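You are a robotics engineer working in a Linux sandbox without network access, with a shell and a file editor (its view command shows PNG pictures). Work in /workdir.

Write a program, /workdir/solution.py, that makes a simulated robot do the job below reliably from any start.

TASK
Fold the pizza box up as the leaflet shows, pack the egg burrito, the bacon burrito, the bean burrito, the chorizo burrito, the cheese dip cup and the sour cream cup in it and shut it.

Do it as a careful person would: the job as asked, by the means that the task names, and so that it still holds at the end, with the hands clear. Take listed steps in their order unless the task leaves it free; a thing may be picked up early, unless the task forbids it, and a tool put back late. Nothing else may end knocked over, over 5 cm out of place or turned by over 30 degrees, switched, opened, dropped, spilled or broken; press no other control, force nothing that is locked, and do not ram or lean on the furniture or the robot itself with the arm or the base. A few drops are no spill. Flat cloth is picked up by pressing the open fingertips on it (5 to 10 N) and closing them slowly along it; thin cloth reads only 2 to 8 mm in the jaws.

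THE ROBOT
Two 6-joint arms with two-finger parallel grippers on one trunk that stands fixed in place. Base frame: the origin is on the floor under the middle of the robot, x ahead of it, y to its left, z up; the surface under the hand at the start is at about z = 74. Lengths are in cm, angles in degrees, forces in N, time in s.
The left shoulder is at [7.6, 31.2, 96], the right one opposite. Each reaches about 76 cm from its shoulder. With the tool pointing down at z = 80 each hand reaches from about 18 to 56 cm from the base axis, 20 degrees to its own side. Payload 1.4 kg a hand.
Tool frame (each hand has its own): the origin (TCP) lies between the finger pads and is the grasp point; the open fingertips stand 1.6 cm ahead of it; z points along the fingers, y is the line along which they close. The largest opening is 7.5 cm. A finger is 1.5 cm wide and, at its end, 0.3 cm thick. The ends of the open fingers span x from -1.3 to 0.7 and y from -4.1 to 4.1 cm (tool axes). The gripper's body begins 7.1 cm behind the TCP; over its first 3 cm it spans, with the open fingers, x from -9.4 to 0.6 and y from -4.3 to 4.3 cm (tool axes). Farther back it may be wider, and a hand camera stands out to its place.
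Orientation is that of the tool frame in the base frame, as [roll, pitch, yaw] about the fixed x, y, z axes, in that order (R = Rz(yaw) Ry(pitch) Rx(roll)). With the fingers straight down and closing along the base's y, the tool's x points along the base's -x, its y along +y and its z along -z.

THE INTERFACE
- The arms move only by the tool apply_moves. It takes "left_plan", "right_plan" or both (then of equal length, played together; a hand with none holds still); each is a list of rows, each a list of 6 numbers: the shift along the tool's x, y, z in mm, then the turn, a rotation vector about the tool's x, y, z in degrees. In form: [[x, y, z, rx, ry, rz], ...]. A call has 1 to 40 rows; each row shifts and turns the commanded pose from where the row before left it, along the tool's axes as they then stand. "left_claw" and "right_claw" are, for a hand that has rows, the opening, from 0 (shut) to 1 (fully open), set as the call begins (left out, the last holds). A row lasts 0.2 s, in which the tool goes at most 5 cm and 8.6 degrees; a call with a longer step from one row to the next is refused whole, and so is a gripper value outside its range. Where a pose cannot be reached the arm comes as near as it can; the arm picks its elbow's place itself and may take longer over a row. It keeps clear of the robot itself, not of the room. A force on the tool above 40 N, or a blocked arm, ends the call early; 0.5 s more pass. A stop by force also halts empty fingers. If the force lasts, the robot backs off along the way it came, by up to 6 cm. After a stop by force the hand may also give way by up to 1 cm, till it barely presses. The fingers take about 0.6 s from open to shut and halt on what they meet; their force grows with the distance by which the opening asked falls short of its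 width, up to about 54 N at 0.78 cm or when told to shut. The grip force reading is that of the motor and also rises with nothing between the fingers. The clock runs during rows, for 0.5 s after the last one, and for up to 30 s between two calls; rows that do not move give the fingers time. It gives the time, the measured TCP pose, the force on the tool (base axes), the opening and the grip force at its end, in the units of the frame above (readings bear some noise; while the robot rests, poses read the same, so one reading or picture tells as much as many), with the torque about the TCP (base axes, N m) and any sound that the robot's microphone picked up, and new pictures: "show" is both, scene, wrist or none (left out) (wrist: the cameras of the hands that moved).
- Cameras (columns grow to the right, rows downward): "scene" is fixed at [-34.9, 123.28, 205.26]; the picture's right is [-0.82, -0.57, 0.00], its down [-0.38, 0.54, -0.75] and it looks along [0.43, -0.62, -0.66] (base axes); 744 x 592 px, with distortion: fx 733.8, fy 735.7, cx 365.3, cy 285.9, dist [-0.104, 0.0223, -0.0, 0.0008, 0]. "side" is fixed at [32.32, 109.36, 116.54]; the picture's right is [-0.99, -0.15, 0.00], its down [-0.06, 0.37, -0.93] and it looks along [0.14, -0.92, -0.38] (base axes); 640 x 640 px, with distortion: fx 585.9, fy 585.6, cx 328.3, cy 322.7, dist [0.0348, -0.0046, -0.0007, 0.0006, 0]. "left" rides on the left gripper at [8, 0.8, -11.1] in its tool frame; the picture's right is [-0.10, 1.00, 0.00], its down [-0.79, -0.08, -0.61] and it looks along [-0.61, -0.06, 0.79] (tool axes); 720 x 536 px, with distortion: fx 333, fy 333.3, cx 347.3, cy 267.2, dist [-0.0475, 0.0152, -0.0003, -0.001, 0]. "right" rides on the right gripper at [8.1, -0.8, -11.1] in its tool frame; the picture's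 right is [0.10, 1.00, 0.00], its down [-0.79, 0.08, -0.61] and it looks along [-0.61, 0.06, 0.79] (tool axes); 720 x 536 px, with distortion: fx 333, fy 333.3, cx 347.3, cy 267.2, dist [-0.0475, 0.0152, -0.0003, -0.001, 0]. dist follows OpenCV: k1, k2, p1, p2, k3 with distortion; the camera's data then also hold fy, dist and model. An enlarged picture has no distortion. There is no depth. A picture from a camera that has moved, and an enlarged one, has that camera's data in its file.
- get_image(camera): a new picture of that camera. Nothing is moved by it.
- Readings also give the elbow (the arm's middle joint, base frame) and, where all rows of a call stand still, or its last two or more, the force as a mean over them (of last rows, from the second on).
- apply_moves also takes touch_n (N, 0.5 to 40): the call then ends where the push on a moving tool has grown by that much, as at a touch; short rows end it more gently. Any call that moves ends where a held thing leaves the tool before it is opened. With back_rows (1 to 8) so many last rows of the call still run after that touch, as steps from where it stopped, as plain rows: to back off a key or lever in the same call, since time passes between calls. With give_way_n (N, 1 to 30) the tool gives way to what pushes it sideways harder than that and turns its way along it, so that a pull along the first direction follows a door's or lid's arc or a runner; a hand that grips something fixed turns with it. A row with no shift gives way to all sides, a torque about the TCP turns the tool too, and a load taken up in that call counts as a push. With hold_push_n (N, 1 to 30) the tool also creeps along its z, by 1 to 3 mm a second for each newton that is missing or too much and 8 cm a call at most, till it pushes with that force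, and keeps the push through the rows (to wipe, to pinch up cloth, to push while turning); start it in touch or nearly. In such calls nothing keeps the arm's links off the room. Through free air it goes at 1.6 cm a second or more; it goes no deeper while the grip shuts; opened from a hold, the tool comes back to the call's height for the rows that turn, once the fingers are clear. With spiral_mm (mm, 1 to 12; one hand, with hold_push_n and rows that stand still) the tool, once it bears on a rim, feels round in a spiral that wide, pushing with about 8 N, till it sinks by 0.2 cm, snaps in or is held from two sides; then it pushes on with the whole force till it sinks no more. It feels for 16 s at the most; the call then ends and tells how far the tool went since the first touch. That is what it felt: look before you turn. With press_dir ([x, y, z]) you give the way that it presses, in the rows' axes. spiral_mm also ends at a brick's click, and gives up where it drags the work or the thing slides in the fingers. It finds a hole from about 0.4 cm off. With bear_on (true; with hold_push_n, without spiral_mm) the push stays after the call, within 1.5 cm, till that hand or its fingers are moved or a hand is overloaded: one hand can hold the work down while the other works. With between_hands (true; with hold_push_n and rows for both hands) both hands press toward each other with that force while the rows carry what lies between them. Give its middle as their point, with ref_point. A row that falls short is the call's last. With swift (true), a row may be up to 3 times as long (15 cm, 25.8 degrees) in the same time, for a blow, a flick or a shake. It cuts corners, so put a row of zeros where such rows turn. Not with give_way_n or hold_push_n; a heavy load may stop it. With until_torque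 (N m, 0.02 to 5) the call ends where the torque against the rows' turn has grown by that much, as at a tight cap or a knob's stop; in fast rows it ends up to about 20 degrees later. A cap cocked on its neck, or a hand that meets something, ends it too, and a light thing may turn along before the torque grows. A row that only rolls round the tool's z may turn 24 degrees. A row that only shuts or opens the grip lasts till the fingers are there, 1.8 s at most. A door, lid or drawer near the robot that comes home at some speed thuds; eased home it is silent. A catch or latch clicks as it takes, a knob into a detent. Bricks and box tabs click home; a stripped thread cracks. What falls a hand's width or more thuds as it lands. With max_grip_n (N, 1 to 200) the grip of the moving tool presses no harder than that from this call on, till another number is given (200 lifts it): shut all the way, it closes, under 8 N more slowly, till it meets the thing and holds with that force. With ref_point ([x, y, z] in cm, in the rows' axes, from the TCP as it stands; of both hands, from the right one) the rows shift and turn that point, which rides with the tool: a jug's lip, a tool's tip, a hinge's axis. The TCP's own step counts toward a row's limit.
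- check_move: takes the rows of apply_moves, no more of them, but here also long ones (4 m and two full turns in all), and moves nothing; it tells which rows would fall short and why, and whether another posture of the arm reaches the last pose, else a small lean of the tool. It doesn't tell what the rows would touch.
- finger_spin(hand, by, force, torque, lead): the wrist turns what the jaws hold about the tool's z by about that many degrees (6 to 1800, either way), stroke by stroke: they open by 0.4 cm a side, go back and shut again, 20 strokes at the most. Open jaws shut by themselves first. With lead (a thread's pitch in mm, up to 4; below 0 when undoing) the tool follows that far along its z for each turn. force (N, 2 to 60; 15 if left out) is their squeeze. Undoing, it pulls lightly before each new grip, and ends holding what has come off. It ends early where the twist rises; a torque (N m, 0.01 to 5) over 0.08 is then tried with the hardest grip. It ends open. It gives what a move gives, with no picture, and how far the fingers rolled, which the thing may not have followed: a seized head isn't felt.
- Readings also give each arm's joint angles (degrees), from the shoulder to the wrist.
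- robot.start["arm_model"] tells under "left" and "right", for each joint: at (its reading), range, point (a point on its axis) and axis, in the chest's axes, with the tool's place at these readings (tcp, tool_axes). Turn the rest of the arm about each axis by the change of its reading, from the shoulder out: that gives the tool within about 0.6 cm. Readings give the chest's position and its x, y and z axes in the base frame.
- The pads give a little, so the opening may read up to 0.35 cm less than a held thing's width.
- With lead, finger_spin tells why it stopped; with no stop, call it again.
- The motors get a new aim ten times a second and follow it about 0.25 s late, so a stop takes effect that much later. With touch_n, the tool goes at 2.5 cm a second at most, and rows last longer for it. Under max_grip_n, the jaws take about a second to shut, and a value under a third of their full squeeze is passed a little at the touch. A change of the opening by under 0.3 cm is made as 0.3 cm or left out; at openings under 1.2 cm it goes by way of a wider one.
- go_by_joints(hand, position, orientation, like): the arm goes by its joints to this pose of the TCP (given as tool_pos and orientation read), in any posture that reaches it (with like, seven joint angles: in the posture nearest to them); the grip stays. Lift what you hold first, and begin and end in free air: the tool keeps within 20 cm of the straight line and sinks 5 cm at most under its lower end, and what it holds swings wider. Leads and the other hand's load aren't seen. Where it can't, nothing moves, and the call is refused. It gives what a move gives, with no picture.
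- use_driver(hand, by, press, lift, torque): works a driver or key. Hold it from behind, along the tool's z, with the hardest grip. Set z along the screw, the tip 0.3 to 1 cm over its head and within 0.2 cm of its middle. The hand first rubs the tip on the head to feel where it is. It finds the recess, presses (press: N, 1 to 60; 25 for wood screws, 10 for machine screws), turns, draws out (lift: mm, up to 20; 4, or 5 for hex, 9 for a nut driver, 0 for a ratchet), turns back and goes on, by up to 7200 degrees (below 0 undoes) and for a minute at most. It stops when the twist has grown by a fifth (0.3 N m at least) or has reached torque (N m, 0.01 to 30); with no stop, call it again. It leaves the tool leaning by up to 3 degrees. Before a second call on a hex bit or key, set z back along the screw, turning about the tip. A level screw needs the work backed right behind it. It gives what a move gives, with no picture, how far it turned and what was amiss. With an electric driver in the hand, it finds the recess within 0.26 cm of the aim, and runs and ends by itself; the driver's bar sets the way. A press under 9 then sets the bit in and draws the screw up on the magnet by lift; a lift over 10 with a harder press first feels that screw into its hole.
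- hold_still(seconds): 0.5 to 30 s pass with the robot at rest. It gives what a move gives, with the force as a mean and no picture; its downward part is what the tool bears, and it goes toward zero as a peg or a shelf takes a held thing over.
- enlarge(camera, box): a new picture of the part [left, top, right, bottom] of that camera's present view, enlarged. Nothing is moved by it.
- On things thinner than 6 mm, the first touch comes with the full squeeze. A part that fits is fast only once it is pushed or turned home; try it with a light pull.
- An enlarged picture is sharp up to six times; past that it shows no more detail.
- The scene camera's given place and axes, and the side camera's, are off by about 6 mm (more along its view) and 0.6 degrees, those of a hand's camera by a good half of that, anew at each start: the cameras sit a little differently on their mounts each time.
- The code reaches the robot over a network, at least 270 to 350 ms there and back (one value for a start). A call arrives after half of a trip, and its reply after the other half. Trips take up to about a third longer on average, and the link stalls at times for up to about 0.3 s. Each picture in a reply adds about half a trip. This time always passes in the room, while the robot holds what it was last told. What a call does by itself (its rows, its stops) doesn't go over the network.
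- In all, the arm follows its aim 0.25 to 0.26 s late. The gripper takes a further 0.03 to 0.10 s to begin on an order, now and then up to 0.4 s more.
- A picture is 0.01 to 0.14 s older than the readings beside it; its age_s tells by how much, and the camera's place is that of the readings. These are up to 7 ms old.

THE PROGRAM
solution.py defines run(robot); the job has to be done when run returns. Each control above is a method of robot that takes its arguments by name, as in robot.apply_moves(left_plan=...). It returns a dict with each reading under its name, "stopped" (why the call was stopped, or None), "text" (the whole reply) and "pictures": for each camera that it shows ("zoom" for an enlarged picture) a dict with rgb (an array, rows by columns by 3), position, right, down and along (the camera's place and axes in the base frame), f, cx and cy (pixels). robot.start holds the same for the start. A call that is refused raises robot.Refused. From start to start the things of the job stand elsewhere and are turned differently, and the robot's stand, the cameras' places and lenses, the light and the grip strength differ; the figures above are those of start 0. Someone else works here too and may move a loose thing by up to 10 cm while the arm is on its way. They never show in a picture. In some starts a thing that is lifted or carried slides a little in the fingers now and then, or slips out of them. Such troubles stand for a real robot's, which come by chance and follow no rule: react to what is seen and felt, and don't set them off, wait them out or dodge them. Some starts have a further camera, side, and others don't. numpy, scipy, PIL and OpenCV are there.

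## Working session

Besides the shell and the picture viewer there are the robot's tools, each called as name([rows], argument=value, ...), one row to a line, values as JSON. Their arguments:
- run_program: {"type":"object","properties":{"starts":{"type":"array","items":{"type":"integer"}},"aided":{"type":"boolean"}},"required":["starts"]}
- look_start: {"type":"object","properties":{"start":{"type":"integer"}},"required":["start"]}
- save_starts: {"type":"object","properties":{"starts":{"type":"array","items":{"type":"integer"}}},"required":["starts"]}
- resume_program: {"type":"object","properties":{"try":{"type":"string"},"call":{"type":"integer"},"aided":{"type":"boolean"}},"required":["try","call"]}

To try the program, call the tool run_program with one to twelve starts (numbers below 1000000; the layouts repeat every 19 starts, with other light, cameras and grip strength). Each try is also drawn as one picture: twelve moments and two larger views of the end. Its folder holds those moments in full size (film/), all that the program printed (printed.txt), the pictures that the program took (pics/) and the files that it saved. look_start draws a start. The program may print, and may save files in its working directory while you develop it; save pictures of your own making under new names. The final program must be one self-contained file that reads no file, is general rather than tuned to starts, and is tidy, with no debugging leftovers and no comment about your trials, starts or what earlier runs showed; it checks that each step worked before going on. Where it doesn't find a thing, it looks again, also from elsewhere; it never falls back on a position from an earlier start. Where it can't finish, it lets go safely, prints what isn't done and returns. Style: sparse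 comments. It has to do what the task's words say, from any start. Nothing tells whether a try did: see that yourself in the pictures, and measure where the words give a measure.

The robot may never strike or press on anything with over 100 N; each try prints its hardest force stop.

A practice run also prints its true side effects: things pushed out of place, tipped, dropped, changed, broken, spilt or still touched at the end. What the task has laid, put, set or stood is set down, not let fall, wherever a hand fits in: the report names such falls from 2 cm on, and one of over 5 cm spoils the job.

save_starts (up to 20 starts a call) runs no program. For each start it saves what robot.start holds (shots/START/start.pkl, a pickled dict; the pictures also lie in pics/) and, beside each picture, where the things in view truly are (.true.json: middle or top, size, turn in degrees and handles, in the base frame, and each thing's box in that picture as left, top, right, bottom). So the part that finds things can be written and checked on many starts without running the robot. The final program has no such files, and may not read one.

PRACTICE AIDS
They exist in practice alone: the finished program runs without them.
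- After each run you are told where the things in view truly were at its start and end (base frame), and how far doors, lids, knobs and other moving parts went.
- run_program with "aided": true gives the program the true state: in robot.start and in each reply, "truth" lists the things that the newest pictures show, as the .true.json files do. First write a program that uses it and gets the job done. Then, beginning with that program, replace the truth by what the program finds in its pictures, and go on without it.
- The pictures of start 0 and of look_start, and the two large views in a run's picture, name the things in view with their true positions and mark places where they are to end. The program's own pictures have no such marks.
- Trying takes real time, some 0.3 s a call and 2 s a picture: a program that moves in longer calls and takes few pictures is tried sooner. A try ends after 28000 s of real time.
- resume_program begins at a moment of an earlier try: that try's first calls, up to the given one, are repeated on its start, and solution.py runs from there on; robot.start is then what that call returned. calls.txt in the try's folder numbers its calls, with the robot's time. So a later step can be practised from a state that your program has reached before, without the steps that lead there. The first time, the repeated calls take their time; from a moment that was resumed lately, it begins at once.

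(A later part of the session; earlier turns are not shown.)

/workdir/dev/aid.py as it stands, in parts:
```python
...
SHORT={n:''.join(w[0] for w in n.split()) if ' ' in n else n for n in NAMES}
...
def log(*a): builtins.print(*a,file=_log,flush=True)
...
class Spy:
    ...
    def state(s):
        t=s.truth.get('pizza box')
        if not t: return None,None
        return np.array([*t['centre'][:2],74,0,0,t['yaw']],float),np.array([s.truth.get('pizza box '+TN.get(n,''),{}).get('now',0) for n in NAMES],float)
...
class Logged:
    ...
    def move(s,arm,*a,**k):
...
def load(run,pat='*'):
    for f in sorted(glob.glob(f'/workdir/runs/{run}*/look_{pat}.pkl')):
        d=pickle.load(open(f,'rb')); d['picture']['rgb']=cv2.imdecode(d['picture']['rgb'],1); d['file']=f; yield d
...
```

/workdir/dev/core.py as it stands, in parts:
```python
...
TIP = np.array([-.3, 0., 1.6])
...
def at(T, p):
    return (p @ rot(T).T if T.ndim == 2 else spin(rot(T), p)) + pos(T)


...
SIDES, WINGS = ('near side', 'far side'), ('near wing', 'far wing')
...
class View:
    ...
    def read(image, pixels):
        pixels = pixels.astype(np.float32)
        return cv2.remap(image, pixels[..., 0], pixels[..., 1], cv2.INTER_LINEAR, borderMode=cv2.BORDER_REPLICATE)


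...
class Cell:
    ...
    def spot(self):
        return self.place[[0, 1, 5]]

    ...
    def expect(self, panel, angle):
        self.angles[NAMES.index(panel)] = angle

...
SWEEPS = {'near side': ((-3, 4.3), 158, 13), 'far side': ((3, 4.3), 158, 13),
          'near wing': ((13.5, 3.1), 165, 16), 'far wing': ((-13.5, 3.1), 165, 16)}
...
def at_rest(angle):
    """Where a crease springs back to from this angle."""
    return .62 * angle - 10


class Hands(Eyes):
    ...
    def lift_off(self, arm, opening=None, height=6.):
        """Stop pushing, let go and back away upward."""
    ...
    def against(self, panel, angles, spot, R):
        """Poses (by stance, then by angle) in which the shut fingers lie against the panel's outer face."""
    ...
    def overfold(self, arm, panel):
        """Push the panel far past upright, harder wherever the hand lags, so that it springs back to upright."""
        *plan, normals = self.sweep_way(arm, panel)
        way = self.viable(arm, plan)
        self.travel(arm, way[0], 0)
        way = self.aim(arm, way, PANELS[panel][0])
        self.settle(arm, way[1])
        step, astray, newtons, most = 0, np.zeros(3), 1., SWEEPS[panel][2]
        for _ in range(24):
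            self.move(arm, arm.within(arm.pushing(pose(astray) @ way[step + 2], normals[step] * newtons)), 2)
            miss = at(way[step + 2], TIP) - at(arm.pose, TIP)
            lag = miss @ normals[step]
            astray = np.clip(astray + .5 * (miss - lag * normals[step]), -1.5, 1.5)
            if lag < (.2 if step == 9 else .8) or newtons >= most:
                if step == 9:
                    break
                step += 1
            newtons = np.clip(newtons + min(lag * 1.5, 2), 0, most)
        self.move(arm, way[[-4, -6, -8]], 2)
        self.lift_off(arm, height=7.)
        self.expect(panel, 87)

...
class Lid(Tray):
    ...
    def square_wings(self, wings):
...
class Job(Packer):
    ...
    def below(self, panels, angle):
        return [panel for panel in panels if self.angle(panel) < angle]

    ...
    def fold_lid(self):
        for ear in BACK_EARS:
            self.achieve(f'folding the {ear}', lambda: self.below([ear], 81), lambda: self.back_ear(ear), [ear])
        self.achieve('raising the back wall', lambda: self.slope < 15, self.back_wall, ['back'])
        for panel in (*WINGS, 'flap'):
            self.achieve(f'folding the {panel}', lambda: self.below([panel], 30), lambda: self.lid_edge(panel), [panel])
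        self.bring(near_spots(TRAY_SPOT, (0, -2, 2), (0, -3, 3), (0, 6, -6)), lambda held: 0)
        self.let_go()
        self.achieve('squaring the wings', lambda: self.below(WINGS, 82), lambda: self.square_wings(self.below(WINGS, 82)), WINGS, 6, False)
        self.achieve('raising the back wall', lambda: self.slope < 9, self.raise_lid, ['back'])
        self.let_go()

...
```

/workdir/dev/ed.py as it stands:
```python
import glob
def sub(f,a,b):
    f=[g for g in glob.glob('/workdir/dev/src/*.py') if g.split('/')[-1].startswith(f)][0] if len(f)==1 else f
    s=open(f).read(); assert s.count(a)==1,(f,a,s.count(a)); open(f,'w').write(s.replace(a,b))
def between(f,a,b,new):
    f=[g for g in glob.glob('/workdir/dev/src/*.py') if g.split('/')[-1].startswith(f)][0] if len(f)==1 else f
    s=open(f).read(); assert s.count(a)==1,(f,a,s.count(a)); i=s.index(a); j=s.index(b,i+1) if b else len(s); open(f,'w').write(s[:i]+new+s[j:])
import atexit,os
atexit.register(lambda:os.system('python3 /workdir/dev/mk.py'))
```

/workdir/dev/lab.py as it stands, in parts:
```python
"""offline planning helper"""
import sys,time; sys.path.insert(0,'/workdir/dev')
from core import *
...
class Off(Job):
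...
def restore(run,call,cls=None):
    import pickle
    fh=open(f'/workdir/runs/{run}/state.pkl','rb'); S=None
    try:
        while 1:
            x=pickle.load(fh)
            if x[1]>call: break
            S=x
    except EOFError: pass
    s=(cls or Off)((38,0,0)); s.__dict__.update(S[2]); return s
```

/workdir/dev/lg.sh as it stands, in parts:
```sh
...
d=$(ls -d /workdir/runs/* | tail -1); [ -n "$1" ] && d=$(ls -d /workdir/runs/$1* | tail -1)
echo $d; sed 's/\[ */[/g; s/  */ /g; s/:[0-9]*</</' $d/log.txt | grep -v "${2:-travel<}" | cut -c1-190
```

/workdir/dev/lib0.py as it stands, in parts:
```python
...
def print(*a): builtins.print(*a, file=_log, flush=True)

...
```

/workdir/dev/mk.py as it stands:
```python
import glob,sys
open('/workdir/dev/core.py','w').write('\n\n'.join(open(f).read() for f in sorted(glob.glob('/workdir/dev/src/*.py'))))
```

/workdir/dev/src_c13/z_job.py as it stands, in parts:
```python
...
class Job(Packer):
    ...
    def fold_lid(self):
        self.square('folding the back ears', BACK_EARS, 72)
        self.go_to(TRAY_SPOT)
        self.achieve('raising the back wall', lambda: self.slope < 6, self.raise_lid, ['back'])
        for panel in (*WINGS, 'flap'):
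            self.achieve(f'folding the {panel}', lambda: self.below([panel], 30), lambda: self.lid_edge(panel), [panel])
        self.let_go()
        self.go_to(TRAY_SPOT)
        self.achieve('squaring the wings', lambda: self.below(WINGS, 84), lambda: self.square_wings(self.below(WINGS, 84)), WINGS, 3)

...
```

```bash
cd /workdir; dev/py - <<'EOF'
from ed import *
sub('6',"""        step, astray, newtons, most = 0, np.zeros(3), 1., SWEEPS[panel][2]
""","""        (_, lever), last, most = SWEEPS[panel]
        step, astray, newtons = 0, np.zeros(3), 1.
""")
sub('6',"""        self.move(arm, way[[-4, -6, -8]], 2)
        self.lift_off(arm, height=7.)
        self.expect(panel, 87)""","""        lag = (at(way[-1], TIP) - at(arm.pose, TIP)) @ normals[-1]
        self.move(arm, way[[-4, -6, -8]], 2)
        self.lift_off(arm, height=7.)
        self.expect(panel, at_rest(last - math.degrees(np.clip(lag / lever, 0, 1))))""")
sub('z',"""lambda: self.below(WINGS, 82), lambda: self.square_wings(self.below(WINGS, 82))""","""lambda: self.below(WINGS, 84), lambda: self.square_wings(self.below(WINGS, 84))""")
EOF
cat > /tmp/lagchk.py <<'EOF'
import sys,glob,os,pickle,re; sys.path.insert(0,'/workdir/dev')
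from aid import *
from lab import Off
for d in sorted(glob.glob('/workdir/runs/08[49]_*')):
    fh=open(d+'/state.pkl','rb'); S=[]
    try:
        while 1: S.append(pickle.load(fh))
    except EOFError: pass
    by={x[1]:x[2] for x in S}
    L=open(d+'/log.txt').read().split('\n'); cur=[]; out=[]; st=None
    for l in L:
        m=re.search(r'choose sweep_way (\w) \S+ z=(\[.*?\]) x=(\[.*?\])',l)
        if m: st=m
        m=re.search(r'#(\d+) (?:move:28<)?overfold:\d+\S* ([lr]) tip=\[(.*?)\]',l)
        if m: cur.append((int(m.group(1)),m.group(2),[float(x) for x in m.group(3).split()]))
        elif cur:
            n,a,tip=cur[-2]; cur=[]
            s=Off((38,0,0)); s.__dict__.update(by[n]); arm=s.left if a=='l' else s.right
            panel=('near ' if tip[0]<0 else 'far ')+('wing' if tip[1]>15 else 'side')
            z,x=np.array(eval(st.group(2))),np.array(eval(st.group(3))); R=Rotation.from_matrix(np.column_stack([x,np.cross(z,x),z])).as_matrix()
            (spot),last,_=SWEEPS[panel]; w,nm=s.against(panel,[last],spot,R[None])
            lag=(at(w[0,0],TIP)-at(arm.pose,TIP))@nm[0]
            out.append(f'{SHORT[panel]}:{at_rest(last-math.degrees(np.clip(lag/spot[1],0,1))):.0f}')
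        if 'LOOK' in l and out and not out[-1].startswith('['): out.append(str(re.findall(r'[fn]w=\d+|TRUE' if 'w:' in out[-1] else r'[fn]s=\d+|TRUE',l)).replace("'",'').replace(',',''))
    print(os.path.basename(d),*out)
EOF
python3 /tmp/lagchk.py
```

```text
084_start20 ns:84 fs:80 [fs=86 ns=85 TRUE fs=84 ns=85] nw:79 fw:92 [fw=83 nw=76 TRUE fw=85 nw=78] nw:90 [fw=84 nw=96 TRUE fw=85 nw=96]
084_start21 ns:83 fs:80 [fs=85 ns=85 TRUE fs=83 ns=84] nw:83 fw:92 [fw=89 nw=86 TRUE fw=89 nw=86]
084_start23 ns:84 fs:80 [fs=84 ns=86 TRUE ns=85] nw:90 fw:92 [fw=91 nw=93 TRUE fw=91 nw=92]
084_start24 ns:83 fs:81 [fs=85 ns=85 TRUE fs=83 ns=84] nw:79 fw:92 [fw=91 nw=78 TRUE fw=92 nw=78] nw:89 [fw=91 nw=97 TRUE fw=92 nw=96]
084_start25 ns:84 fs:82 [fs=82 ns=87 TRUE ns=84]
084_start27 ns:83 fs:81 [fs=86 ns=83 TRUE fs=83 ns=84] nw:90 fw:92 [fw=91 nw=95 TRUE fw=92 nw=94]
084_start28 ns:83 fs:81 [fs=86 ns=84 TRUE fs=84 ns=84] nw:86 fw:92 [fw=88 nw=87 TRUE fw=89 nw=89]
084_start29 ns:83 fs:80 [fs=86 ns=84 TRUE ns=84] nw:85 fw:92 [fw=87 nw=81 TRUE fw=88 nw=80] nw:91 [fw=88 nw=97 TRUE fw=88 nw=96]
084_start35 ns:84 fs:79 [fs=85 ns=85 TRUE fs=83 ns=85] nw:83 fw:92 [fw=89 nw=78 TRUE fw=90 nw=78] nw:91 [fw=89 nw=91 TRUE fw=89 nw=91]
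084_start37 ns:84 fs:80 [fs=84 ns=86 TRUE fs=83 ns=85] nw:77 [fw=48 nw=79 TRUE fw=51 nw=78] nw:92 [fw=46 nw=98 TRUE fw=51 nw=96] fw:92 [fw=90 nw=97 TRUE fw=90 nw=96]
084_start38 ns:84 fs:81 [fs=85 ns=84 TRUE fs=84 ns=85] nw:90 fw:92 [fw=90 nw=96 TRUE fw=89 nw=94]
084_start52 ns:85 fs:80 [fs=85 ns=87 TRUE fs=82 ns=87] nw:90 fw:92 [fw=90 nw=90 TRUE fw=91 nw=90]
089_start1014 nw:79 fw:92 [fw=87 nw=85 TRUE fw=88 nw=79]
```

```bash
cd /workdir; python3 dev/lint.py; cp dev/core.py solution.py; cp dev/core.py dev/final_090.py; diff dev/final_085.py solution.py; python3 -c "import solution"
```

```text
unused arg raise_lid held
unused arg fold_lid held
1269c1269,1270
<         step, astray, newtons, most = 0, np.zeros(3), 1., SWEEPS[panel][2]
---
>         (_, lever), last, most = SWEEPS[panel]
>         step, astray, newtons = 0, np.zeros(3), 1.
1279a1281
>         lag = (at(way[-1], TIP) - at(arm.pose, TIP)) @ normals[-1]
1282c1284
<         self.expect(panel, 87)
---
>         self.expect(panel, at_rest(last - math.degrees(np.clip(lag / lever, 0, 1))))
1585a1588,1589
> COVER = np.column_stack(grid(np.linspace(-7, 7, 21), np.linspace(-7, 7, 21), [5.8]))
> 
1680c1684
<         """Crease a wing or the flap while the other hand holds the front wall."""
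---
>         """Crease a wing or the flap while the other hand holds the front wall. A lid that has sunk leaves no room for a finger."""
1681a1686,1687
>         if self.slope < (12 if self.misses else 6):
>             self.raise_lid()
1782c1788,1797
<         self.inspect(tucker, 'lid', 'flap')
---
>         self.check_lid(tucker)
> 
>     def check_lid(self, arm):
>         """A lid that has sprung back leaves the tray's outline as it was, but the food in sight."""
>         if (self.overlook(arm, ['lid'], []).card(at(self.box, COVER)) > .5).mean() < .7:
>             for panel in ('back', 'lid', 'flap'):
>                 self.expect(panel, at_rest(95))
>             self.inspect(arm, 'back', 'lid', 'flap')
>         else:
>             self.inspect(arm, 'lid', 'flap')
2032c2047
<         self.achieve('squaring the wings', lambda: self.below(WINGS, 82), lambda: self.square_wings(self.below(WINGS, 82)), WINGS, 6, False)
---
>         self.achieve('squaring the wings', lambda: self.below(WINGS, 84), lambda: self.square_wings(self.below(WINGS, 84)), WINGS, 6, False)
```

run_program(starts=[1996,1997,1999,2000,2003,2005,2009,2002,1995,1998,2001,2004], aided=false)

```text
start 1996: the program ran to its end; ended at 1902 s after 737 calls; force stops 0; side effects: none; picture: runs/090_start1996/film.png
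truly, at the start (base frame, cm): pizza box middle [33.6, -1.6, 74.1], turned 28.0 degrees; egg burrito middle [42.8, -30.9, 75.8], turned 87.0 degrees; pizza box inside top [33.5, -1.5, 74.3], turned 28.0 degrees; bacon burrito middle [28.0, -33.5, 75.8], turned 49.0 degrees; bean burrito middle [59.2, -33.9, 75.8], turned 77.0 degrees; chorizo burrito middle [57.9, -17.7, 75.8], turned 78.0 degrees; cheese dip cup middle [51.4, 24.7, 75.7], turned -146.0 degrees; sour cream cup middle [50.7, 44.5, 75.7], turned -68.0 degrees; pizza box left front ear middle [28.6, -19.4, 74.1], turned to -0.0 degrees (shut 90.0, open 0.0); pizza box wall top middle [41.5, -16.2, 74.1], turned to -0.0 degrees (shut 90.0, open 0.0); pizza box inner wall middle [42.9, -18.8, 74.1], turned to -0.0 degrees (shut 90.0, open 0.0); pizza box front wall middle [40.0, -13.4, 74.1], turned to -0.0 degrees (shut 90.0, open 0.0); pizza box left side middle [22.2, -7.8, 74.1], turned to 0.0 degrees (shut 90.0, open 0.0); pizza box right lid wing middle [31.3, 27.5, 74.1], turned to 0.0 degrees (shut 90.0, open 0.0); pizza box lid flap middle [15.1, 32.4, 74.1], turned to 0.0 degrees (shut 90.0, open 0.0); pizza box right front ear middle [51.3, -7.1, 74.1], turned to -0.0 degrees (shut 90.0, open 0.0)
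truly, at the end (base frame, cm): pizza box middle [38.4, -10.9, 74.1], turned -1.0 degrees; egg burrito middle [35.2, -2.8, 76.1], turned 0.0 degrees; pizza box inside top [38.4, -10.7, 74.3], turned -1.0 degrees; bacon burrito middle [35.4, -7.3, 76.1], turned -3.0 degrees; bean burrito middle [35.7, -11.7, 76.1], turned 176.0 degrees; chorizo burrito middle [34.9, -16.9, 76.1], turned -1.0 degrees; cheese dip cup middle [43.8, -4.6, 76.0], turned 81.0 degrees; sour cream cup middle [44.4, -11.6, 76.0], turned -68.0 degrees; pizza box left front ear middle [31.1, -21.2, 76.9], turned to 89.6 degrees (shut 90.0, open 0.0); pizza box wall top middle [38.3, -21.3, 79.7], turned to 87.6 degrees (shut 90.0, open 0.0); pizza box front wall middle [38.3, -21.6, 76.9], turned to 89.5 degrees (shut 90.0, open 0.0); pizza box inner wall middle [38.3, -20.9, 77.0], turned to 92.8 degrees (shut 90.0, open 0.0); pizza box lid flap middle [38.3, -20.5, 76.7], turned to 84.5 degrees (shut 90.0, open 0.0); pizza box right front ear middle [45.5, -21.3, 76.9], turned to 89.6 degrees (shut 90.0, open 0.0); pizza box left side middle [28.2, -10.8, 76.9], turned to 89.6 degrees (shut 90.0, open 0.0); pizza box lid middle [38.4, -10.2, 79.3], turned to 94.0 degrees (shut 90.0, open 0.0)
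truly, parts that move: pizza box left front ear turns from 90 (shut) to 0 (open) degrees: -0 at the start, -18.8 to 147.6 on the way, 89.6 at the end; pizza box wall top turns from 90 (shut) to 0 (open) degrees: -0 at the start, -0.1 to 87.6 on the way, 87.6 at the end; pizza box inner wall turns from 90 (shut) to 0 (open) degrees: -0 at the start, -0 to 121.8 on the way, 92.8 at the end; pizza box front wall turns from 90 (shut) to 0 (open) degrees: -0 at the start, -0 to 93.9 on the way, 89.5 at the end; pizza box left side turns from 90 (shut) to 0 (open) degrees: 0 at the start, 0 to 143.3 on the way, 89.6 at the end; pizza box right lid wing turns from 90 (shut) to 0 (open) degrees: 0 at the start, 0 to 168.7 on the way, 88.3 at the end; pizza box lid flap turns from 90 (shut) to 0 (open) degrees: 0 at the start, 0 to 107.5 on the way, 84.5 at the end; pizza box right front ear turns from 90 (shut) to 0 (open) degrees: -0 at the start, -12.9 to 148 on the way, 89.6 at the end

start 1997: the program ran to its end; ended at 1920 s after 747 calls; force stops 2, the hardest at 40 N; side effects: none; picture: runs/090_start1997/film.png
truly, at the start (base frame, cm): pizza box middle [39.3, 10.1, 74.1], turned 10.0 degrees; egg burrito middle [40.4, -35.8, 75.8], turned -17.0 degrees; pizza box inside top [39.2, 10.2, 74.3], turned 10.0 degrees; bacon burrito middle [45.0, -22.4, 75.8], turned -94.0 degrees; bean burrito middle [63.4, -6.7, 75.8], turned 169.0 degrees; chorizo burrito middle [72.7, -18.7, 75.8], turned -62.0 degrees; cheese dip cup middle [61.8, 46.1, 75.7], turned -45.0 degrees; sour cream cup middle [51.1, 52.0, 75.7], turned 108.0 degrees; pizza box lid flap middle [32.3, 48.2, 74.1], turned to 0.0 degrees (shut 90.0, open 0.0); pizza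 box left lid wing middle [22.8, 34.2, 74.1], turned to 0.0 degrees (shut 90.0, open 0.0); pizza box lid middle [34.5, 36.0, 74.1], turned to 0.0 degrees (shut 90.0, open 0.0); pizza box right lid wing middle [46.2, 38.5, 74.1], turned to 0.0 degrees (shut 90.0, open 0.0); pizza box left back ear middle [24.2, 20.8, 74.1], turned to 0.0 degrees (shut 90.0, open 0.0); pizza box back wall middle [36.8, 23.3, 74.1], turned to -0.0 degrees (shut 90.0, open 0.0); pizza box right back ear middle [49.6, 25.4, 74.1], turned to 0.0 degrees (shut 90.0, open 0.0); pizza box inner wall middle [42.8, -9.2, 74.1], turned to 0.0 degrees (shut 90.0, open 0.0)
truly, at the end (base frame, cm): pizza box middle [38.4, -10.6, 74.1], turned 1.0 degrees; egg burrito middle [35.4, -2.8, 76.1], turned 1.0 degrees; pizza box inside top [38.4, -10.4, 74.3], turned 1.0 degrees; bacon burrito middle [35.4, -7.2, 76.1], turned -1.0 degrees; bean burrito middle [34.7, -11.4, 76.1], turned 179.0 degrees; chorizo burrito middle [35.2, -16.9, 76.3], turned -179.0 degrees; cheese dip cup middle [44.2, -4.7, 76.0], turned -135.0 degrees; sour cream cup middle [45.0, -12.6, 76.0], turned 108.0 degrees; pizza box left front ear middle [31.4, -21.1, 76.9], turned to 89.6 degrees (shut 90.0, open 0.0); pizza box wall top middle [38.6, -21.0, 79.7], turned to 81.5 degrees (shut 90.0, open 0.0); pizza box front wall middle [38.6, -21.3, 76.9], turned to 89.5 degrees (shut 90.0, open 0.0); pizza box inner wall middle [38.6, -20.6, 77.0], turned to 97.7 degrees (shut 90.0, open 0.0); pizza box lid flap middle [38.6, -20.1, 76.7], turned to 85.8 degrees (shut 90.0, open 0.0); pizza box right front ear middle [45.8, -20.8, 76.9], turned to 89.6 degrees (shut 90.0, open 0.0); pizza box left side middle [28.2, -10.9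, 76.9], turned to 89.6 degrees (shut 90.0, open 0.0); pizza box left lid wing middle [28.8, -10.4, 77.1], turned to 93.2 degrees (shut 90.0, open 0.0)
truly, parts that move: pizza box lid flap turns from 90 (shut) to 0 (open) degrees: 0 at the start, 0 to 116.1 on the way, 85.8 at the end; pizza box left lid wing turns from 90 (shut) to 0 (open) degrees: 0 at the start, 0 to 167 on the way, 93.2 at the end; pizza box lid turns from 90 (shut) to 0 (open) degrees: 0 at the start, -4 to 94 on the way, 94 at the end; pizza box right lid wing turns from 90 (shut) to 0 (open) degrees: 0 at the start, 0 to 168.3 on the way, 88.1 at the end; pizza box left back ear turns from 90 (shut) to 0 (open) degrees: 0 at the start, -18.9 to 168.5 on the way, 89.5 at the end; pizza box back wall turns from 90 (shut) to 0 (open) degrees: -0 at the start, -1.3 to 90.4 on the way, 87.8 at the end; pizza box right back ear turns from 90 (shut) to 0 (open) degrees: 0 at the start, -16.3 to 166.3 on the way, 89.5 at the end; pizza box inner wall turns from 90 (shut) to 0 (open) degrees: 0 at the start, 0 to 121.5 on the way, 97.7 at the end
packing the chorizo burrito: the chorizo burrito did not get to its place
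shutting the box: a stop made both hands give way

start 1999: the program ran to its end; ended at 1902 s after 736 calls; force stops 0; side effects: none; picture: runs/090_start1999/film.png
truly, at the start (base frame, cm): pizza box middle [40.1, 2.4, 74.1], turned -9.0 degrees; egg burrito middle [31.4, -31.3, 75.8], turned 120.0 degrees; pizza box inside top [40.1, 2.5, 74.3], turned -9.0 degrees; bacon burrito middle [35.5, -43.1, 75.8], turned 25.0 degrees; bean burrito middle [54.1, -32.6, 75.8], turned -90.0 degrees; chorizo burrito middle [63.6, -29.2, 75.8], turned 80.0 degrees; cheese dip cup middle [68.0, 34.0, 75.7], turned -85.0 degrees; sour cream cup middle [59.7, 40.8, 75.7], turned -174.0 degrees; pizza box inner wall middle [37.0, -16.9, 74.1], turned to -0.0 degrees (shut 90.0, open 0.0); pizza box wall top middle [37.5, -13.9, 74.1], turned to -0.0 degrees (shut 90.0, open 0.0); pizza box front wall middle [38.0, -10.9, 74.1], turned to -0.0 degrees (shut 90.0, open 0.0); pizza box left front ear middle [25.3, -8.6, 74.1], turned to -0.0 degrees (shut 90.0, open 0.0); pizza box right front ear middle [50.7, -12.8, 74.1], turned to -0.0 degrees (shut 90.0, open 0.0); pizza box left lid wing middle [32.6, 30.6, 74.1], turned to 0.0 degrees (shut 90.0, open 0.0); pizza box lid flap middle [46.3, 40.7, 74.1], turned to 0.0 degrees (shut 90.0, open 0.0); pizza box left side middle [27.4, 4.4, 74.1], turned to 0.0 degrees (shut 90.0, open 0.0)
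truly, at the end (base frame, cm): pizza box middle [38.8, -10.2, 74.1], turned 3.0 degrees; egg burrito middle [35.5, -2.4, 76.1], turned -178.0 degrees; pizza box inside top [38.8, -10.0, 74.3], turned 3.0 degrees; bacon burrito middle [35.5, -6.6, 76.1], turned 2.0 degrees; bean burrito middle [36.2, -10.9, 76.1], turned -178.0 degrees; chorizo burrito middle [36.2, -16.1, 76.1], turned 3.0 degrees; cheese dip cup middle [43.8, -3.7, 76.0], turned -85.0 degrees; sour cream cup middle [45.7, -12.3, 76.0], turned -173.0 degrees; pizza box left front ear middle [32.1, -20.9, 76.9], turned to 89.6 degrees (shut 90.0, open 0.0); pizza box wall top middle [39.3, -20.5, 79.7], turned to 89.7 degrees (shut 90.0, open 0.0); pizza box front wall middle [39.3, -20.9, 76.9], turned to 89.5 degrees (shut 90.0, open 0.0); pizza box inner wall middle [39.3, -20.2, 76.9], turned to 90.7 degrees (shut 90.0, open 0.0); pizza box lid flap middle [39.3, -19.7, 76.7], turned to 84.5 degrees (shut 90.0, open 0.0); pizza box right front ear middle [46.5, -20.2, 76.9], turned to 89.6 degrees (shut 90.0, open 0.0); pizza box left side middle [28.7, -10.7, 76.9], turned to 89.6 degrees (shut 90.0, open 0.0); pizza box left lid wing middle [29.4, -10.2, 77.1], turned to 97.0 degrees (shut 90.0, open 0.0)
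truly, parts that move: pizza box inner wall turns from 90 (shut) to 0 (open) degrees: -0 at the start, -0.1 to 119.8 on the way, 90.7 at the end; pizza box wall top turns from 90 (shut) to 0 (open) degrees: -0 at the start, -0.1 to 89.7 on the way, 89.7 at the end; pizza box front wall turns from 90 (shut) to 0 (open) degrees: -0 at the start, -0 to 94.7 on the way, 89.5 at the end; pizza box left front ear turns from 90 (shut) to 0 (open) degrees: -0 at the start, -12.9 to 148.4 on the way, 89.6 at the end; pizza box right front ear turns from 90 (shut) to 0 (open) degrees: -0 at the start, -15.8 to 147.6 on the way, 89.6 at the end; pizza box left lid wing turns from 90 (shut) to 0 (open) degrees: 0 at the start, 0 to 164.1 on the way, 97 at the end; pizza box lid flap turns from 90 (shut) to 0 (open) degrees: 0 at the start, 0 to 115.5 on the way, 84.5 at the end; pizza box left side turns from 90 (shut) to 0 (open) degrees: 0 at the start, 0 to 140.9 on the way, 89.6 at the end

start 2000: the program ran to its end; ended at 2066 s after 769 calls; force stops 0; side effects: none; picture: runs/090_start2000/film.png
truly, at the start (base frame, cm): pizza box middle [36.9, -4.1, 74.1], turned 5.0 degrees; egg burrito middle [29.9, -45.0, 75.8], turned -155.0 degrees; pizza box inside top [36.9, -4.0, 74.3], turned 5.0 degrees; bacon burrito middle [24.2, -33.4, 75.8], turned 7.0 degrees; bean burrito middle [41.0, -36.3, 75.8], turned -84.0 degrees; chorizo burrito middle [52.3, -29.5, 75.8], turned 122.0 degrees; cheese dip cup middle [56.1, 22.3, 75.7], turned 148.0 degrees; sour cream cup middle [54.5, 46.3, 75.7], turned 77.0 degrees; pizza box lid flap middle [33.5, 34.5, 74.1], turned to 0.0 degrees (shut 90.0, open 0.0); pizza box left front ear middle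 [25.3, -18.5, 74.1], turned to -0.0 degrees (shut 90.0, open 0.0); pizza box inner wall middle [38.7, -23.6, 74.1], turned to -0.0 degrees (shut 90.0, open 0.0); pizza box wall top middle [38.4, -20.6, 74.1], turned to -0.0 degrees (shut 90.0, open 0.0); pizza box front wall middle [38.1, -17.5, 74.1], turned to -0.0 degrees (shut 90.0, open 0.0); pizza box lid middle [34.6, 22.1, 74.1], turned to 0.0 degrees (shut 90.0, open 0.0); pizza box right lid wing middle [46.4, 23.5, 74.1], turned to 0.0 degrees (shut 90.0, open 0.0); pizza box left side middle [24.1, -5.3, 74.1], turned to 0.0 degrees (shut 90.0, open 0.0)
truly, at the end (base frame, cm): pizza box middle [37.6, -11.6, 74.1], turned -3.0 degrees; egg burrito middle [34.8, -3.6, 76.1], turned 177.0 degrees; pizza box inside top [37.6, -11.4, 74.3], turned -3.0 degrees; bacon burrito middle [34.8, -7.9, 76.1], turned -4.0 degrees; bean burrito middle [34.5, -12.2, 76.1], turned -4.0 degrees; chorizo burrito middle [33.9, -17.6, 76.1], turned -3.0 degrees; cheese dip cup middle [43.1, -6.2, 76.0], turned -79.0 degrees; sour cream cup middle [43.9, -13.8, 76.0], turned 75.0 degrees; pizza box left front ear middle [29.9, -21.6, 76.9], turned to 89.6 degrees (shut 90.0, open 0.0); pizza box wall top middle [37.1, -21.9, 79.6], turned to 92.8 degrees (shut 90.0, open 0.0); pizza box front wall middle [37.1, -22.2, 76.9], turned to 89.5 degrees (shut 90.0, open 0.0); pizza box inner wall middle [37.1, -21.6, 76.9], turned to 87.6 degrees (shut 90.0, open 0.0); pizza box lid flap middle [37.1, -21.1, 76.7], turned to 84.5 degrees (shut 90.0, open 0.0); pizza box right front ear middle [44.3, -22.2, 76.9], turned to 89.6 degrees (shut 90.0, open 0.0); pizza box left side middle [27.4, -11.1, 76.9], turned to 89.6 degrees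 (shut 90.0, open 0.0); pizza box left lid wing middle [27.9, -10.7, 77.1], turned to 91.4 degrees (shut 90.0, open 0.0)
truly, parts that move: pizza box lid flap turns from 90 (shut) to 0 (open) degrees: 0 at the start, 0 to 108.2 on the way, 84.5 at the end; pizza box left front ear turns from 90 (shut) to 0 (open) degrees: -0 at the start, -29.6 to 148.3 on the way, 89.6 at the end; pizza box inner wall turns from 90 (shut) to 0 (open) degrees: -0 at the start, -0.1 to 117.5 on the way, 87.6 at the end; pizza box wall top turns from 90 (shut) to 0 (open) degrees: -0 at the start, -0.1 to 92.8 on the way, 92.8 at the end; pizza box front wall turns from 90 (shut) to 0 (open) degrees: -0 at the start, -0 to 91.9 on the way, 89.5 at the end; pizza box lid turns from 90 (shut) to 0 (open) degrees: 0 at the start, -6.4 to 93.9 on the way, 93.9 at the end; pizza box right lid wing turns from 90 (shut) to 0 (open) degrees: 0 at the start, 0 to 172 on the way, 89.9 at the end; pizza box left side turns from 90 (shut) to 0 (open) degrees: 0 at the start, 0 to 147.5 on the way, 89.6 at the end
packing the chorizo burrito: the chorizo burrito did not get to its place

start 2003: the program ran to its end; ended at 1998 s after 760 calls; force stops 1, the hardest at 40 N; side effects: none; picture: runs/090_start2003/film.png
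truly, at the start (base frame, cm): pizza box middle [33.4, -0.5, 74.1], turned 31.0 degrees; egg burrito middle [24.9, -37.3, 75.8], turned 64.0 degrees; pizza box inside top [33.3, -0.4, 74.3], turned 31.0 degrees; bacon burrito middle [61.9, -31.1, 75.8], turned 136.0 degrees; bean burrito middle [45.4, -37.3, 75.8], turned -152.0 degrees; chorizo burrito middle [57.9, 6.9, 75.8], turned 78.0 degrees; cheese dip cup middle [35.0, 50.5, 75.7], turned -53.0 degrees; sour cream cup middle [37.3, 38.8, 75.7], turned 139.0 degrees; pizza box left front ear middle [29.2, -18.5, 74.1], turned to -0.0 degrees (shut 90.0, open 0.0); pizza box front wall middle [40.3, -12.0, 74.1], turned to -0.0 degrees (shut 90.0, open 0.0); pizza box left side middle [22.3, -7.1, 74.1], turned to 0.0 degrees (shut 90.0, open 0.0); pizza box wall top middle [41.9, -14.7, 74.1], turned to -0.0 degrees (shut 90.0, open 0.0); pizza box inner wall middle [43.5, -17.3, 74.1], turned to -0.0 degrees (shut 90.0, open 0.0); pizza box right lid wing middle [29.9, 28.5, 74.1], turned to 0.0 degrees (shut 90.0, open 0.0); pizza box lid flap middle [13.5, 32.8, 74.1], turned to 0.0 degrees (shut 90.0, open 0.0); pizza box right front ear middle [51.3, -5.3, 74.1], turned to -0.0 degrees (shut 90.0, open 0.0)
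truly, at the end (base frame, cm): pizza box middle [40.2, -11.2, 74.1], turned 0.0 degrees; egg burrito middle [37.2, -3.1, 76.1], turned 2.0 degrees; pizza box inside top [40.2, -11.0, 74.3], turned 0.0 degrees; bacon burrito middle [37.2, -7.8, 76.1], turned 179.0 degrees; bean burrito middle [37.3, -12.2, 76.1], turned 177.0 degrees; chorizo burrito middle [37.1, -17.3, 76.1], turned 0.0 degrees; cheese dip cup middle [45.9, -5.7, 76.0], turned -9.0 degrees; sour cream cup middle [46.5, -13.3, 76.0], turned 139.0 degrees; pizza box left front ear middle [32.9, -21.5, 76.9], turned to 89.6 degrees (shut 90.0, open 0.0); pizza box wall top middle [40.1, -21.5, 79.7], turned to 84.3 degrees (shut 90.0, open 0.0); pizza box front wall middle [40.1, -21.9, 76.9], turned to 89.6 degrees (shut 90.0, open 0.0); pizza box inner wall middle [40.1, -21.2, 77.0], turned to 96.1 degrees (shut 90.0, open 0.0); pizza box lid flap middle [40.1, -20.7, 76.7], turned to 84.4 degrees (shut 90.0, open 0.0); pizza box right front ear middle [47.4, -21.5, 76.9], turned to 89.6 degrees (shut 90.0, open 0.0); pizza box left side middle [30.0, -11.1, 76.9], turned to 89.6 degrees (shut 90.0, open 0.0); pizza box left lid wing middle [30.7, -10.7, 77.1], turned to 95.1 degrees (shut 90.0, open 0.0)
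truly, parts that move: pizza box left front ear turns from 90 (shut) to 0 (open) degrees: -0 at the start, -14.7 to 146.6 on the way, 89.6 at the end; pizza box front wall turns from 90 (shut) to 0 (open) degrees: -0 at the start, -0 to 93.5 on the way, 89.6 at the end; pizza box left side turns from 90 (shut) to 0 (open) degrees: 0 at the start, 0 to 141.8 on the way, 89.6 at the end; pizza box wall top turns from 90 (shut) to 0 (open) degrees: -0 at the start, -0 to 84.3 on the way, 84.3 at the end; pizza box inner wall turns from 90 (shut) to 0 (open) degrees: -0 at the start, -0.1 to 121.7 on the way, 96.1 at the end; pizza box right lid wing turns from 90 (shut) to 0 (open) degrees: 0 at the start, 0 to 172 on the way, 91.2 at the end; pizza box lid flap turns from 90 (shut) to 0 (open) degrees: 0 at the start, 0 to 115.6 on the way, 84.4 at the end; pizza box right front ear turns from 90 (shut) to 0 (open) degrees: -0 at the start, -15.8 to 147 on the way, 89.6 at the end
raising the back wall: the left hand could not reach its aim
raising the back wall: the left hand could not reach its aim

start 2005: the program ran to its end; ended at 1810 s after 707 calls; force stops 2, the hardest at 40 N; side effects: none; picture: runs/090_start2005/film.png
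truly, at the start (base frame, cm): pizza box middle [39.1, -0.7, 74.1], turned 25.0 degrees; egg burrito middle [30.6, -44.4, 75.8], turned -110.0 degrees; pizza box inside top [39.0, -0.6, 74.3], turned 25.0 degrees; bacon burrito middle [26.3, -29.7, 75.8], turned 110.0 degrees; bean burrito middle [58.6, -35.5, 75.8], turned 59.0 degrees; chorizo burrito middle [43.3, -40.5, 75.8], turned 118.0 degrees; cheese dip cup middle [61.8, 28.2, 75.7], turned -179.0 degrees; sour cream cup middle [72.3, 32.2, 75.7], turned -144.0 degrees; pizza box lid flap middle [22.6, 34.4, 74.1], turned to 0.0 degrees (shut 90.0, open 0.0); pizza box right lid wing middle [38.5, 28.5, 74.1], turned to 0.0 degrees (shut 90.0, open 0.0); pizza box lid middle [27.9, 23.1, 74.1], turned to 0.0 degrees (shut 90.0, open 0.0); pizza box left lid wing middle [17.0, 18.4, 74.1], turned to 0.0 degrees (shut 90.0, open 0.0); pizza box right back ear middle [45.2, 16.7, 74.1], turned to 0.0 degrees (shut 90.0, open 0.0); pizza box back wall middle [33.4, 11.4, 74.1], turned to -0.0 degrees (shut 90.0, open 0.0); pizza box left back ear middle [21.8, 5.8, 74.1], turned to 0.0 degrees (shut 90.0, open 0.0); pizza box left front ear middle [33.1, -18.2, 74.1], turned to -0.0 degrees (shut 90.0, open 0.0)
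truly, at the end (base frame, cm): pizza box middle [38.6, -11.2, 74.1], turned 1.0 degrees; egg burrito middle [35.1, -3.3, 76.1], turned -180.0 degrees; pizza box inside top [38.6, -11.0, 74.3], turned 1.0 degrees; bacon burrito middle [35.2, -7.7, 76.1], turned 3.0 degrees; bean burrito middle [34.8, -12.0, 76.1], turned -177.0 degrees; chorizo burrito middle [35.3, -17.5, 76.1], turned -179.0 degrees; cheese dip cup middle [43.8, -5.5, 76.0], turned -87.0 degrees; sour cream cup middle [44.6, -12.9, 76.0], turned -137.0 degrees; pizza box left front ear middle [31.6, -21.7, 76.9], turned to 89.6 degrees (shut 90.0, open 0.0); pizza box wall top middle [38.8, -21.6, 79.7], turned to 82.0 degrees (shut 90.0, open 0.0); pizza box front wall middle [38.8, -21.9, 76.9], turned to 89.5 degrees (shut 90.0, open 0.0); pizza box inner wall middle [38.8, -21.2, 77.0], turned to 97.2 degrees (shut 90.0, open 0.0); pizza box lid flap middle [38.8, -20.7, 76.7], turned to 85.8 degrees (shut 90.0, open 0.0); pizza box right front ear middle [46.0, -21.4, 76.9], turned to 89.6 degrees (shut 90.0, open 0.0); pizza box left side middle [28.4, -11.4, 76.9], turned to 89.6 degrees (shut 90.0, open 0.0); pizza box left lid wing middle [29.0, -11.0, 77.1], turned to 91.9 degrees (shut 90.0, open 0.0)
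truly, parts that move: pizza box lid flap turns from 90 (shut) to 0 (open) degrees: 0 at the start, 0 to 114.3 on the way, 85.8 at the end; pizza box right lid wing turns from 90 (shut) to 0 (open) degrees: 0 at the start, 0 to 171 on the way, 91.9 at the end; pizza box lid turns from 90 (shut) to 0 (open) degrees: 0 at the start, -1.9 to 94 on the way, 94 at the end; pizza box left lid wing turns from 90 (shut) to 0 (open) degrees: 0 at the start, 0 to 164.6 on the way, 91.9 at the end; pizza box right back ear turns from 90 (shut) to 0 (open) degrees: 0 at the start, -11.9 to 167.3 on the way, 90.2 at the end; pizza box back wall turns from 90 (shut) to 0 (open) degrees: -0 at the start, -1 to 90.4 on the way, 87.8 at the end; pizza box left back ear turns from 90 (shut) to 0 (open) degrees: 0 at the start, -17 to 167.5 on the way, 89.6 at the end; pizza box left front ear turns from 90 (shut) to 0 (open) degrees: -0 at the start, -17.1 to 147.4 on the way, 89.6 at the end
packing the cheese dip cup: the cheese dip cup has moved
shutting the box: a stop made both hands give way

start 2009: the program ran to its end; ended at 1928 s after 730 calls; force stops 0; side effects: none; picture: runs/090_start2009/film.png
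truly, at the start (base frame, cm): pizza box middle [50.8, -7.8, 74.1], turned 26.0 degrees; egg burrito middle [34.4, -43.5, 75.8], turned 133.0 degrees; pizza box inside top [50.7, -7.6, 74.3], turned 26.0 degrees; bacon burrito middle [41.2, -57.1, 75.8], turned 165.0 degrees; bean burrito middle [48.6, -40.0, 75.8], turned 153.0 degrees; chorizo burrito middle [70.4, -33.8, 75.8], turned -167.0 degrees; cheese dip cup middle [45.6, 42.3, 75.7], turned -151.0 degrees; sour cream cup middle [68.6, 14.1, 75.7], turned -143.0 degrees; pizza box lid flap middle [33.5, 26.9, 74.1], turned to 0.0 degrees (shut 90.0, open 0.0); pizza box left front ear middle [45.1, -25.4, 74.1], turned to -0.0 degrees (shut 90.0, open 0.0); pizza box left side middle [39.2, -13.5, 74.1], turned to 0.0 degrees (shut 90.0, open 0.0); pizza box lid middle [39.0, 15.8, 74.1], turned to 0.0 degrees (shut 90.0, open 0.0); pizza box right lid wing middle [49.5, 21.4, 74.1], turned to 0.0 degrees (shut 90.0, open 0.0); pizza box left lid wing middle [28.2, 10.8, 74.1], turned to 0.0 degrees (shut 90.0, open 0.0); pizza box left back ear middle [33.3, -1.6, 74.1], turned to 0.0 degrees (shut 90.0, open 0.0); pizza box front wall middle [56.7, -19.8, 74.1], turned to -0.0 degrees (shut 90.0, open 0.0)
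truly, at the end (base frame, cm): pizza box middle [39.1, -11.9, 74.1], turned -2.0 degrees; egg burrito middle [36.7, -3.7, 76.1], turned 180.0 degrees; pizza box inside top [39.1, -11.7, 74.3], turned -2.0 degrees; bacon burrito middle [36.3, -7.9, 76.1], turned 180.0 degrees; bean burrito middle [36.6, -12.2, 76.1], turned 180.0 degrees; chorizo burrito middle [36.0, -17.2, 76.1], turned 179.0 degrees; cheese dip cup middle [45.2, -6.1, 76.0], turned -62.0 degrees; sour cream cup middle [45.0, -14.1, 76.0], turned 172.0 degrees; pizza box left front ear middle [31.6, -22.0, 76.9], turned to 89.6 degrees (shut 90.0, open 0.0); pizza box wall top middle [38.8, -22.2, 79.6], turned to 92.8 degrees (shut 90.0, open 0.0); pizza box front wall middle [38.8, -22.5, 76.9], turned to 89.5 degrees (shut 90.0, open 0.0); pizza box inner wall middle [38.8, -21.9, 76.9], turned to 87.4 degrees (shut 90.0, open 0.0); pizza box lid flap middle [38.8, -21.4, 76.8], turned to 85.0 degrees (shut 90.0, open 0.0); pizza box right front ear middle [46.1, -22.4, 76.9], turned to 89.6 degrees (shut 90.0, open 0.0); pizza box left side middle [29.0, -11.6, 76.9], turned to 89.6 degrees (shut 90.0, open 0.0); pizza box left lid wing middle [29.7, -11.2, 77.2], turned to 96.0 degrees (shut 90.0, open 0.0)
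truly, parts that move: pizza box lid flap turns from 90 (shut) to 0 (open) degrees: 0 at the start, 0 to 115.4 on the way, 85 at the end; pizza box left front ear turns from 90 (shut) to 0 (open) degrees: -0 at the start, -16.9 to 148.1 on the way, 89.6 at the end; pizza box left side turns from 90 (shut) to 0 (open) degrees: 0 at the start, 0 to 142.5 on the way, 89.6 at the end; pizza box lid turns from 90 (shut) to 0 (open) degrees: 0 at the start, -2.5 to 93.9 on the way, 93.7 at the end; pizza box right lid wing turns from 90 (shut) to 0 (open) degrees: 0 at the start, 0 to 172 on the way, 90.2 at the end; pizza box left lid wing turns from 90 (shut) to 0 (open) degrees: 0 at the start, 0 to 165.2 on the way, 96 at the end; pizza box left back ear turns from 90 (shut) to 0 (open) degrees: 0 at the start, -16.9 to 167.3 on the way, 89.5 at the end; pizza box front wall turns from 90 (shut) to 0 (open) degrees: -0 at the start, -0 to 93.7 on the way, 89.5 at the end

start 2002: the program ran to its end; ended at 2016 s after 756 calls; force stops 0; side effects: none; picture: runs/090_start2002/film.png
truly, at the start (base frame, cm): pizza box middle [46.0, -10.6, 74.1], turned 27.0 degrees; egg burrito middle [34.8, -34.3, 75.8], turned -34.0 degrees; pizza box inside top [45.9, -10.4, 74.3], turned 27.0 degrees; bacon burrito middle [50.4, -41.5, 75.8], turned 116.0 degrees; bean burrito middle [68.3, -18.6, 75.8], turned -134.0 degrees; chorizo burrito middle [65.5, -35.8, 75.8], turned -112.0 degrees; cheese dip cup middle [50.6, 44.7, 75.7], turned -56.0 degrees; sour cream cup middle [58.8, 45.1, 75.7], turned 38.0 degrees; pizza box lid flap middle [28.3, 23.9, 74.1], turned to 0.0 degrees (shut 90.0, open 0.0); pizza box right lid wing middle [44.4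, 18.6, 74.1], turned to 0.0 degrees (shut 90.0, open 0.0); pizza box lid middle [34.0, 12.9, 74.1], turned to 0.0 degrees (shut 90.0, open 0.0); pizza box left front ear middle [40.6, -28.2, 74.1], turned to -0.0 degrees (shut 90.0, open 0.0); pizza box left lid wing middle [23.2, 7.8, 74.1], turned to 0.0 degrees (shut 90.0, open 0.0); pizza box left side middle [34.5, -16.5, 74.1], turned to 0.0 degrees (shut 90.0, open 0.0)
truly, at the end (base frame, cm): pizza box middle [37.7, -12.0, 74.1], turned -2.0 degrees; egg burrito middle [35.2, -4.0, 76.1], turned -3.0 degrees; pizza box inside top [37.7, -11.8, 74.3], turned -2.0 degrees; bacon burrito middle [34.7, -8.5, 76.1], turned 177.0 degrees; bean burrito middle [34.7, -12.8, 76.1], turned 177.0 degrees; chorizo burrito middle [34.3, -17.2, 76.1], turned 178.0 degrees; cheese dip cup middle [43.3, -5.9, 76.0], turned -61.0 degrees; sour cream cup middle [44.2, -13.9, 76.0], turned 81.0 degrees; pizza box left front ear middle [30.1, -22.0, 76.9], turned to 89.6 degrees (shut 90.0, open 0.0); pizza box wall top middle [37.4, -22.3, 79.6], turned to 92.1 degrees (shut 90.0, open 0.0); pizza box front wall middle [37.3, -22.6, 76.9], turned to 89.5 degrees (shut 90.0, open 0.0); pizza box inner wall middle [37.4, -22.0, 76.9], turned to 88.2 degrees (shut 90.0, open 0.0); pizza box lid flap middle [37.4, -21.5, 76.7], turned to 84.6 degrees (shut 90.0, open 0.0); pizza box right front ear middle [44.6, -22.6, 76.9], turned to 89.6 degrees (shut 90.0, open 0.0); pizza box left side middle [27.6, -11.6, 76.9], turned to 89.6 degrees (shut 90.0, open 0.0); pizza box left lid wing middle [28.2, -11.2, 77.1], turned to 93.6 degrees (shut 90.0, open 0.0)
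truly, parts that move: pizza box lid flap turns from 90 (shut) to 0 (open) degrees: 0 at the start, 0 to 116.3 on the way, 84.6 at the end; pizza box right lid wing turns from 90 (shut) to 0 (open) degrees: 0 at the start, 0 to 164 on the way, 91.9 at the end; pizza box lid turns from 90 (shut) to 0 (open) degrees: 0 at the start, -2.5 to 94 on the way, 94 at the end; pizza box left front ear turns from 90 (shut) to 0 (open) degrees: -0 at the start, -14.1 to 147.7 on the way, 89.6 at the end; pizza box left lid wing turns from 90 (shut) to 0 (open) degrees: 0 at the start, 0 to 172 on the way, 93.6 at the end; pizza box left side turns from 90 (shut) to 0 (open) degrees: 0 at the start, 0 to 141.5 on the way, 89.6 at the end; pizza box back wall turns from 90 (shut) to 0 (open) degrees: -0 at the start, -1.1 to 90.4 on the way, 87.9 at the end; pizza box right back ear turns from 90 (shut) to 0 (open) degrees: 0 at the start, -10.4 to 166.1 on the way, 89.8 at the end
clearing the table: the cheese dip cup did not get to its place

start 1995: the program ran to its end; ended at 2152 s after 834 calls; force stops 0; side effects: none; picture: runs/090_start1995/film.png
truly, at the start (base frame, cm): pizza box middle [45.6, 11.3, 74.1], turned 0.0 degrees; egg burrito middle [49.9, -29.0, 75.8], turned -33.0 degrees; pizza box inside top [45.6, 11.4, 74.3], turned 0.0 degrees; bacon burrito middle [32.6, -22.5, 75.8], turned 73.0 degrees; bean burrito middle [68.9, -12.2, 75.8], turned -152.0 degrees; chorizo burrito middle [71.0, -28.6, 75.8], turned 102.0 degrees; cheese dip cup middle [69.0, 49.9, 75.7], turned 141.0 degrees; sour cream cup middle [44.1, 62.6, 75.7], turned -166.0 degrees; pizza box lid flap middle [45.4, 50.1, 74.1], turned to 0.0 degrees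 (shut 90.0, open 0.0); pizza box left lid wing middle [33.6, 37.9, 74.1], turned to 0.0 degrees (shut 90.0, open 0.0); pizza box lid middle [45.5, 37.6, 74.1], turned to 0.0 degrees (shut 90.0, open 0.0); pizza box left back ear middle [32.6, 24.5, 74.1], turned to 0.0 degrees (shut 90.0, open 0.0); pizza box right lid wing middle [57.4, 38.0, 74.1], turned to 0.0 degrees (shut 90.0, open 0.0); pizza box back wall middle [45.5, 24.7, 74.1], turned to -0.0 degrees (shut 90.0, open 0.0); pizza box inner wall middle [45.7, -8.3, 74.1], turned to -0.0 degrees (shut 90.0, open 0.0)
truly, at the end (base frame, cm): pizza box middle [39.3, -11.1, 74.1], turned 1.0 degrees; egg burrito middle [36.3, -3.3, 76.1], turned 0.0 degrees; pizza box inside top [39.3, -10.9, 74.3], turned 1.0 degrees; bacon burrito middle [35.9, -7.7, 76.1], turned 0.0 degrees; bean burrito middle [36.2, -12.0, 76.1], turned 179.0 degrees; chorizo burrito middle [35.7, -17.3, 76.1], turned 1.0 degrees; cheese dip cup middle [44.7, -5.1, 76.0], turned -130.0 degrees; sour cream cup middle [45.2, -12.0, 76.0], turned -165.0 degrees; pizza box left front ear middle [32.2, -21.5, 76.9], turned to 89.6 degrees (shut 90.0, open 0.0); pizza box wall top middle [39.4, -21.5, 79.7], turned to 86.4 degrees (shut 90.0, open 0.0); pizza box front wall middle [39.4, -21.8, 76.9], turned to 89.6 degrees (shut 90.0, open 0.0); pizza box inner wall middle [39.4, -21.1, 77.0], turned to 94.0 degrees (shut 90.0, open 0.0); pizza box lid flap middle [39.4, -20.7, 76.7], turned to 84.4 degrees (shut 90.0, open 0.0); pizza box right front ear middle [46.6, -21.4, 76.9], turned to 89.6 degrees (shut 90.0, open 0.0); pizza box left side middle [29.2, -11.2, 76.9], turned to 89.6 degrees (shut 90.0, open 0.0); pizza box left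 lid wing middle [29.6, -10.8, 77.1], turned to 90.1 degrees (shut 90.0, open 0.0)
truly, parts that move: pizza box lid flap turns from 90 (shut) to 0 (open) degrees: 0 at the start, 0 to 114.1 on the way, 84.4 at the end; pizza box left lid wing turns from 90 (shut) to 0 (open) degrees: 0 at the start, 0 to 157.4 on the way, 90.1 at the end; pizza box lid turns from 90 (shut) to 0 (open) degrees: 0 at the start, -1.9 to 94 on the way, 94 at the end; pizza box left back ear turns from 90 (shut) to 0 (open) degrees: 0 at the start, -19.5 to 167.2 on the way, 89.5 at the end; pizza box right lid wing turns from 90 (shut) to 0 (open) degrees: 0 at the start, 0 to 168.8 on the way, 88.3 at the end; pizza box back wall turns from 90 (shut) to 0 (open) degrees: -0 at the start, -1 to 90.4 on the way, 87.8 at the end; pizza box inner wall turns from 90 (shut) to 0 (open) degrees: -0 at the start, -0 to 121.5 on the way, 94 at the end; pizza box left side turns from 90 (shut) to 0 (open) degrees: 0 at the start, -0.1 to 143.5 on the way, 89.6 at the end

start 1998: the program ran to its end; ended at 2031 s after 765 calls; force stops 0; side effects: none; picture: runs/090_start1998/film.png
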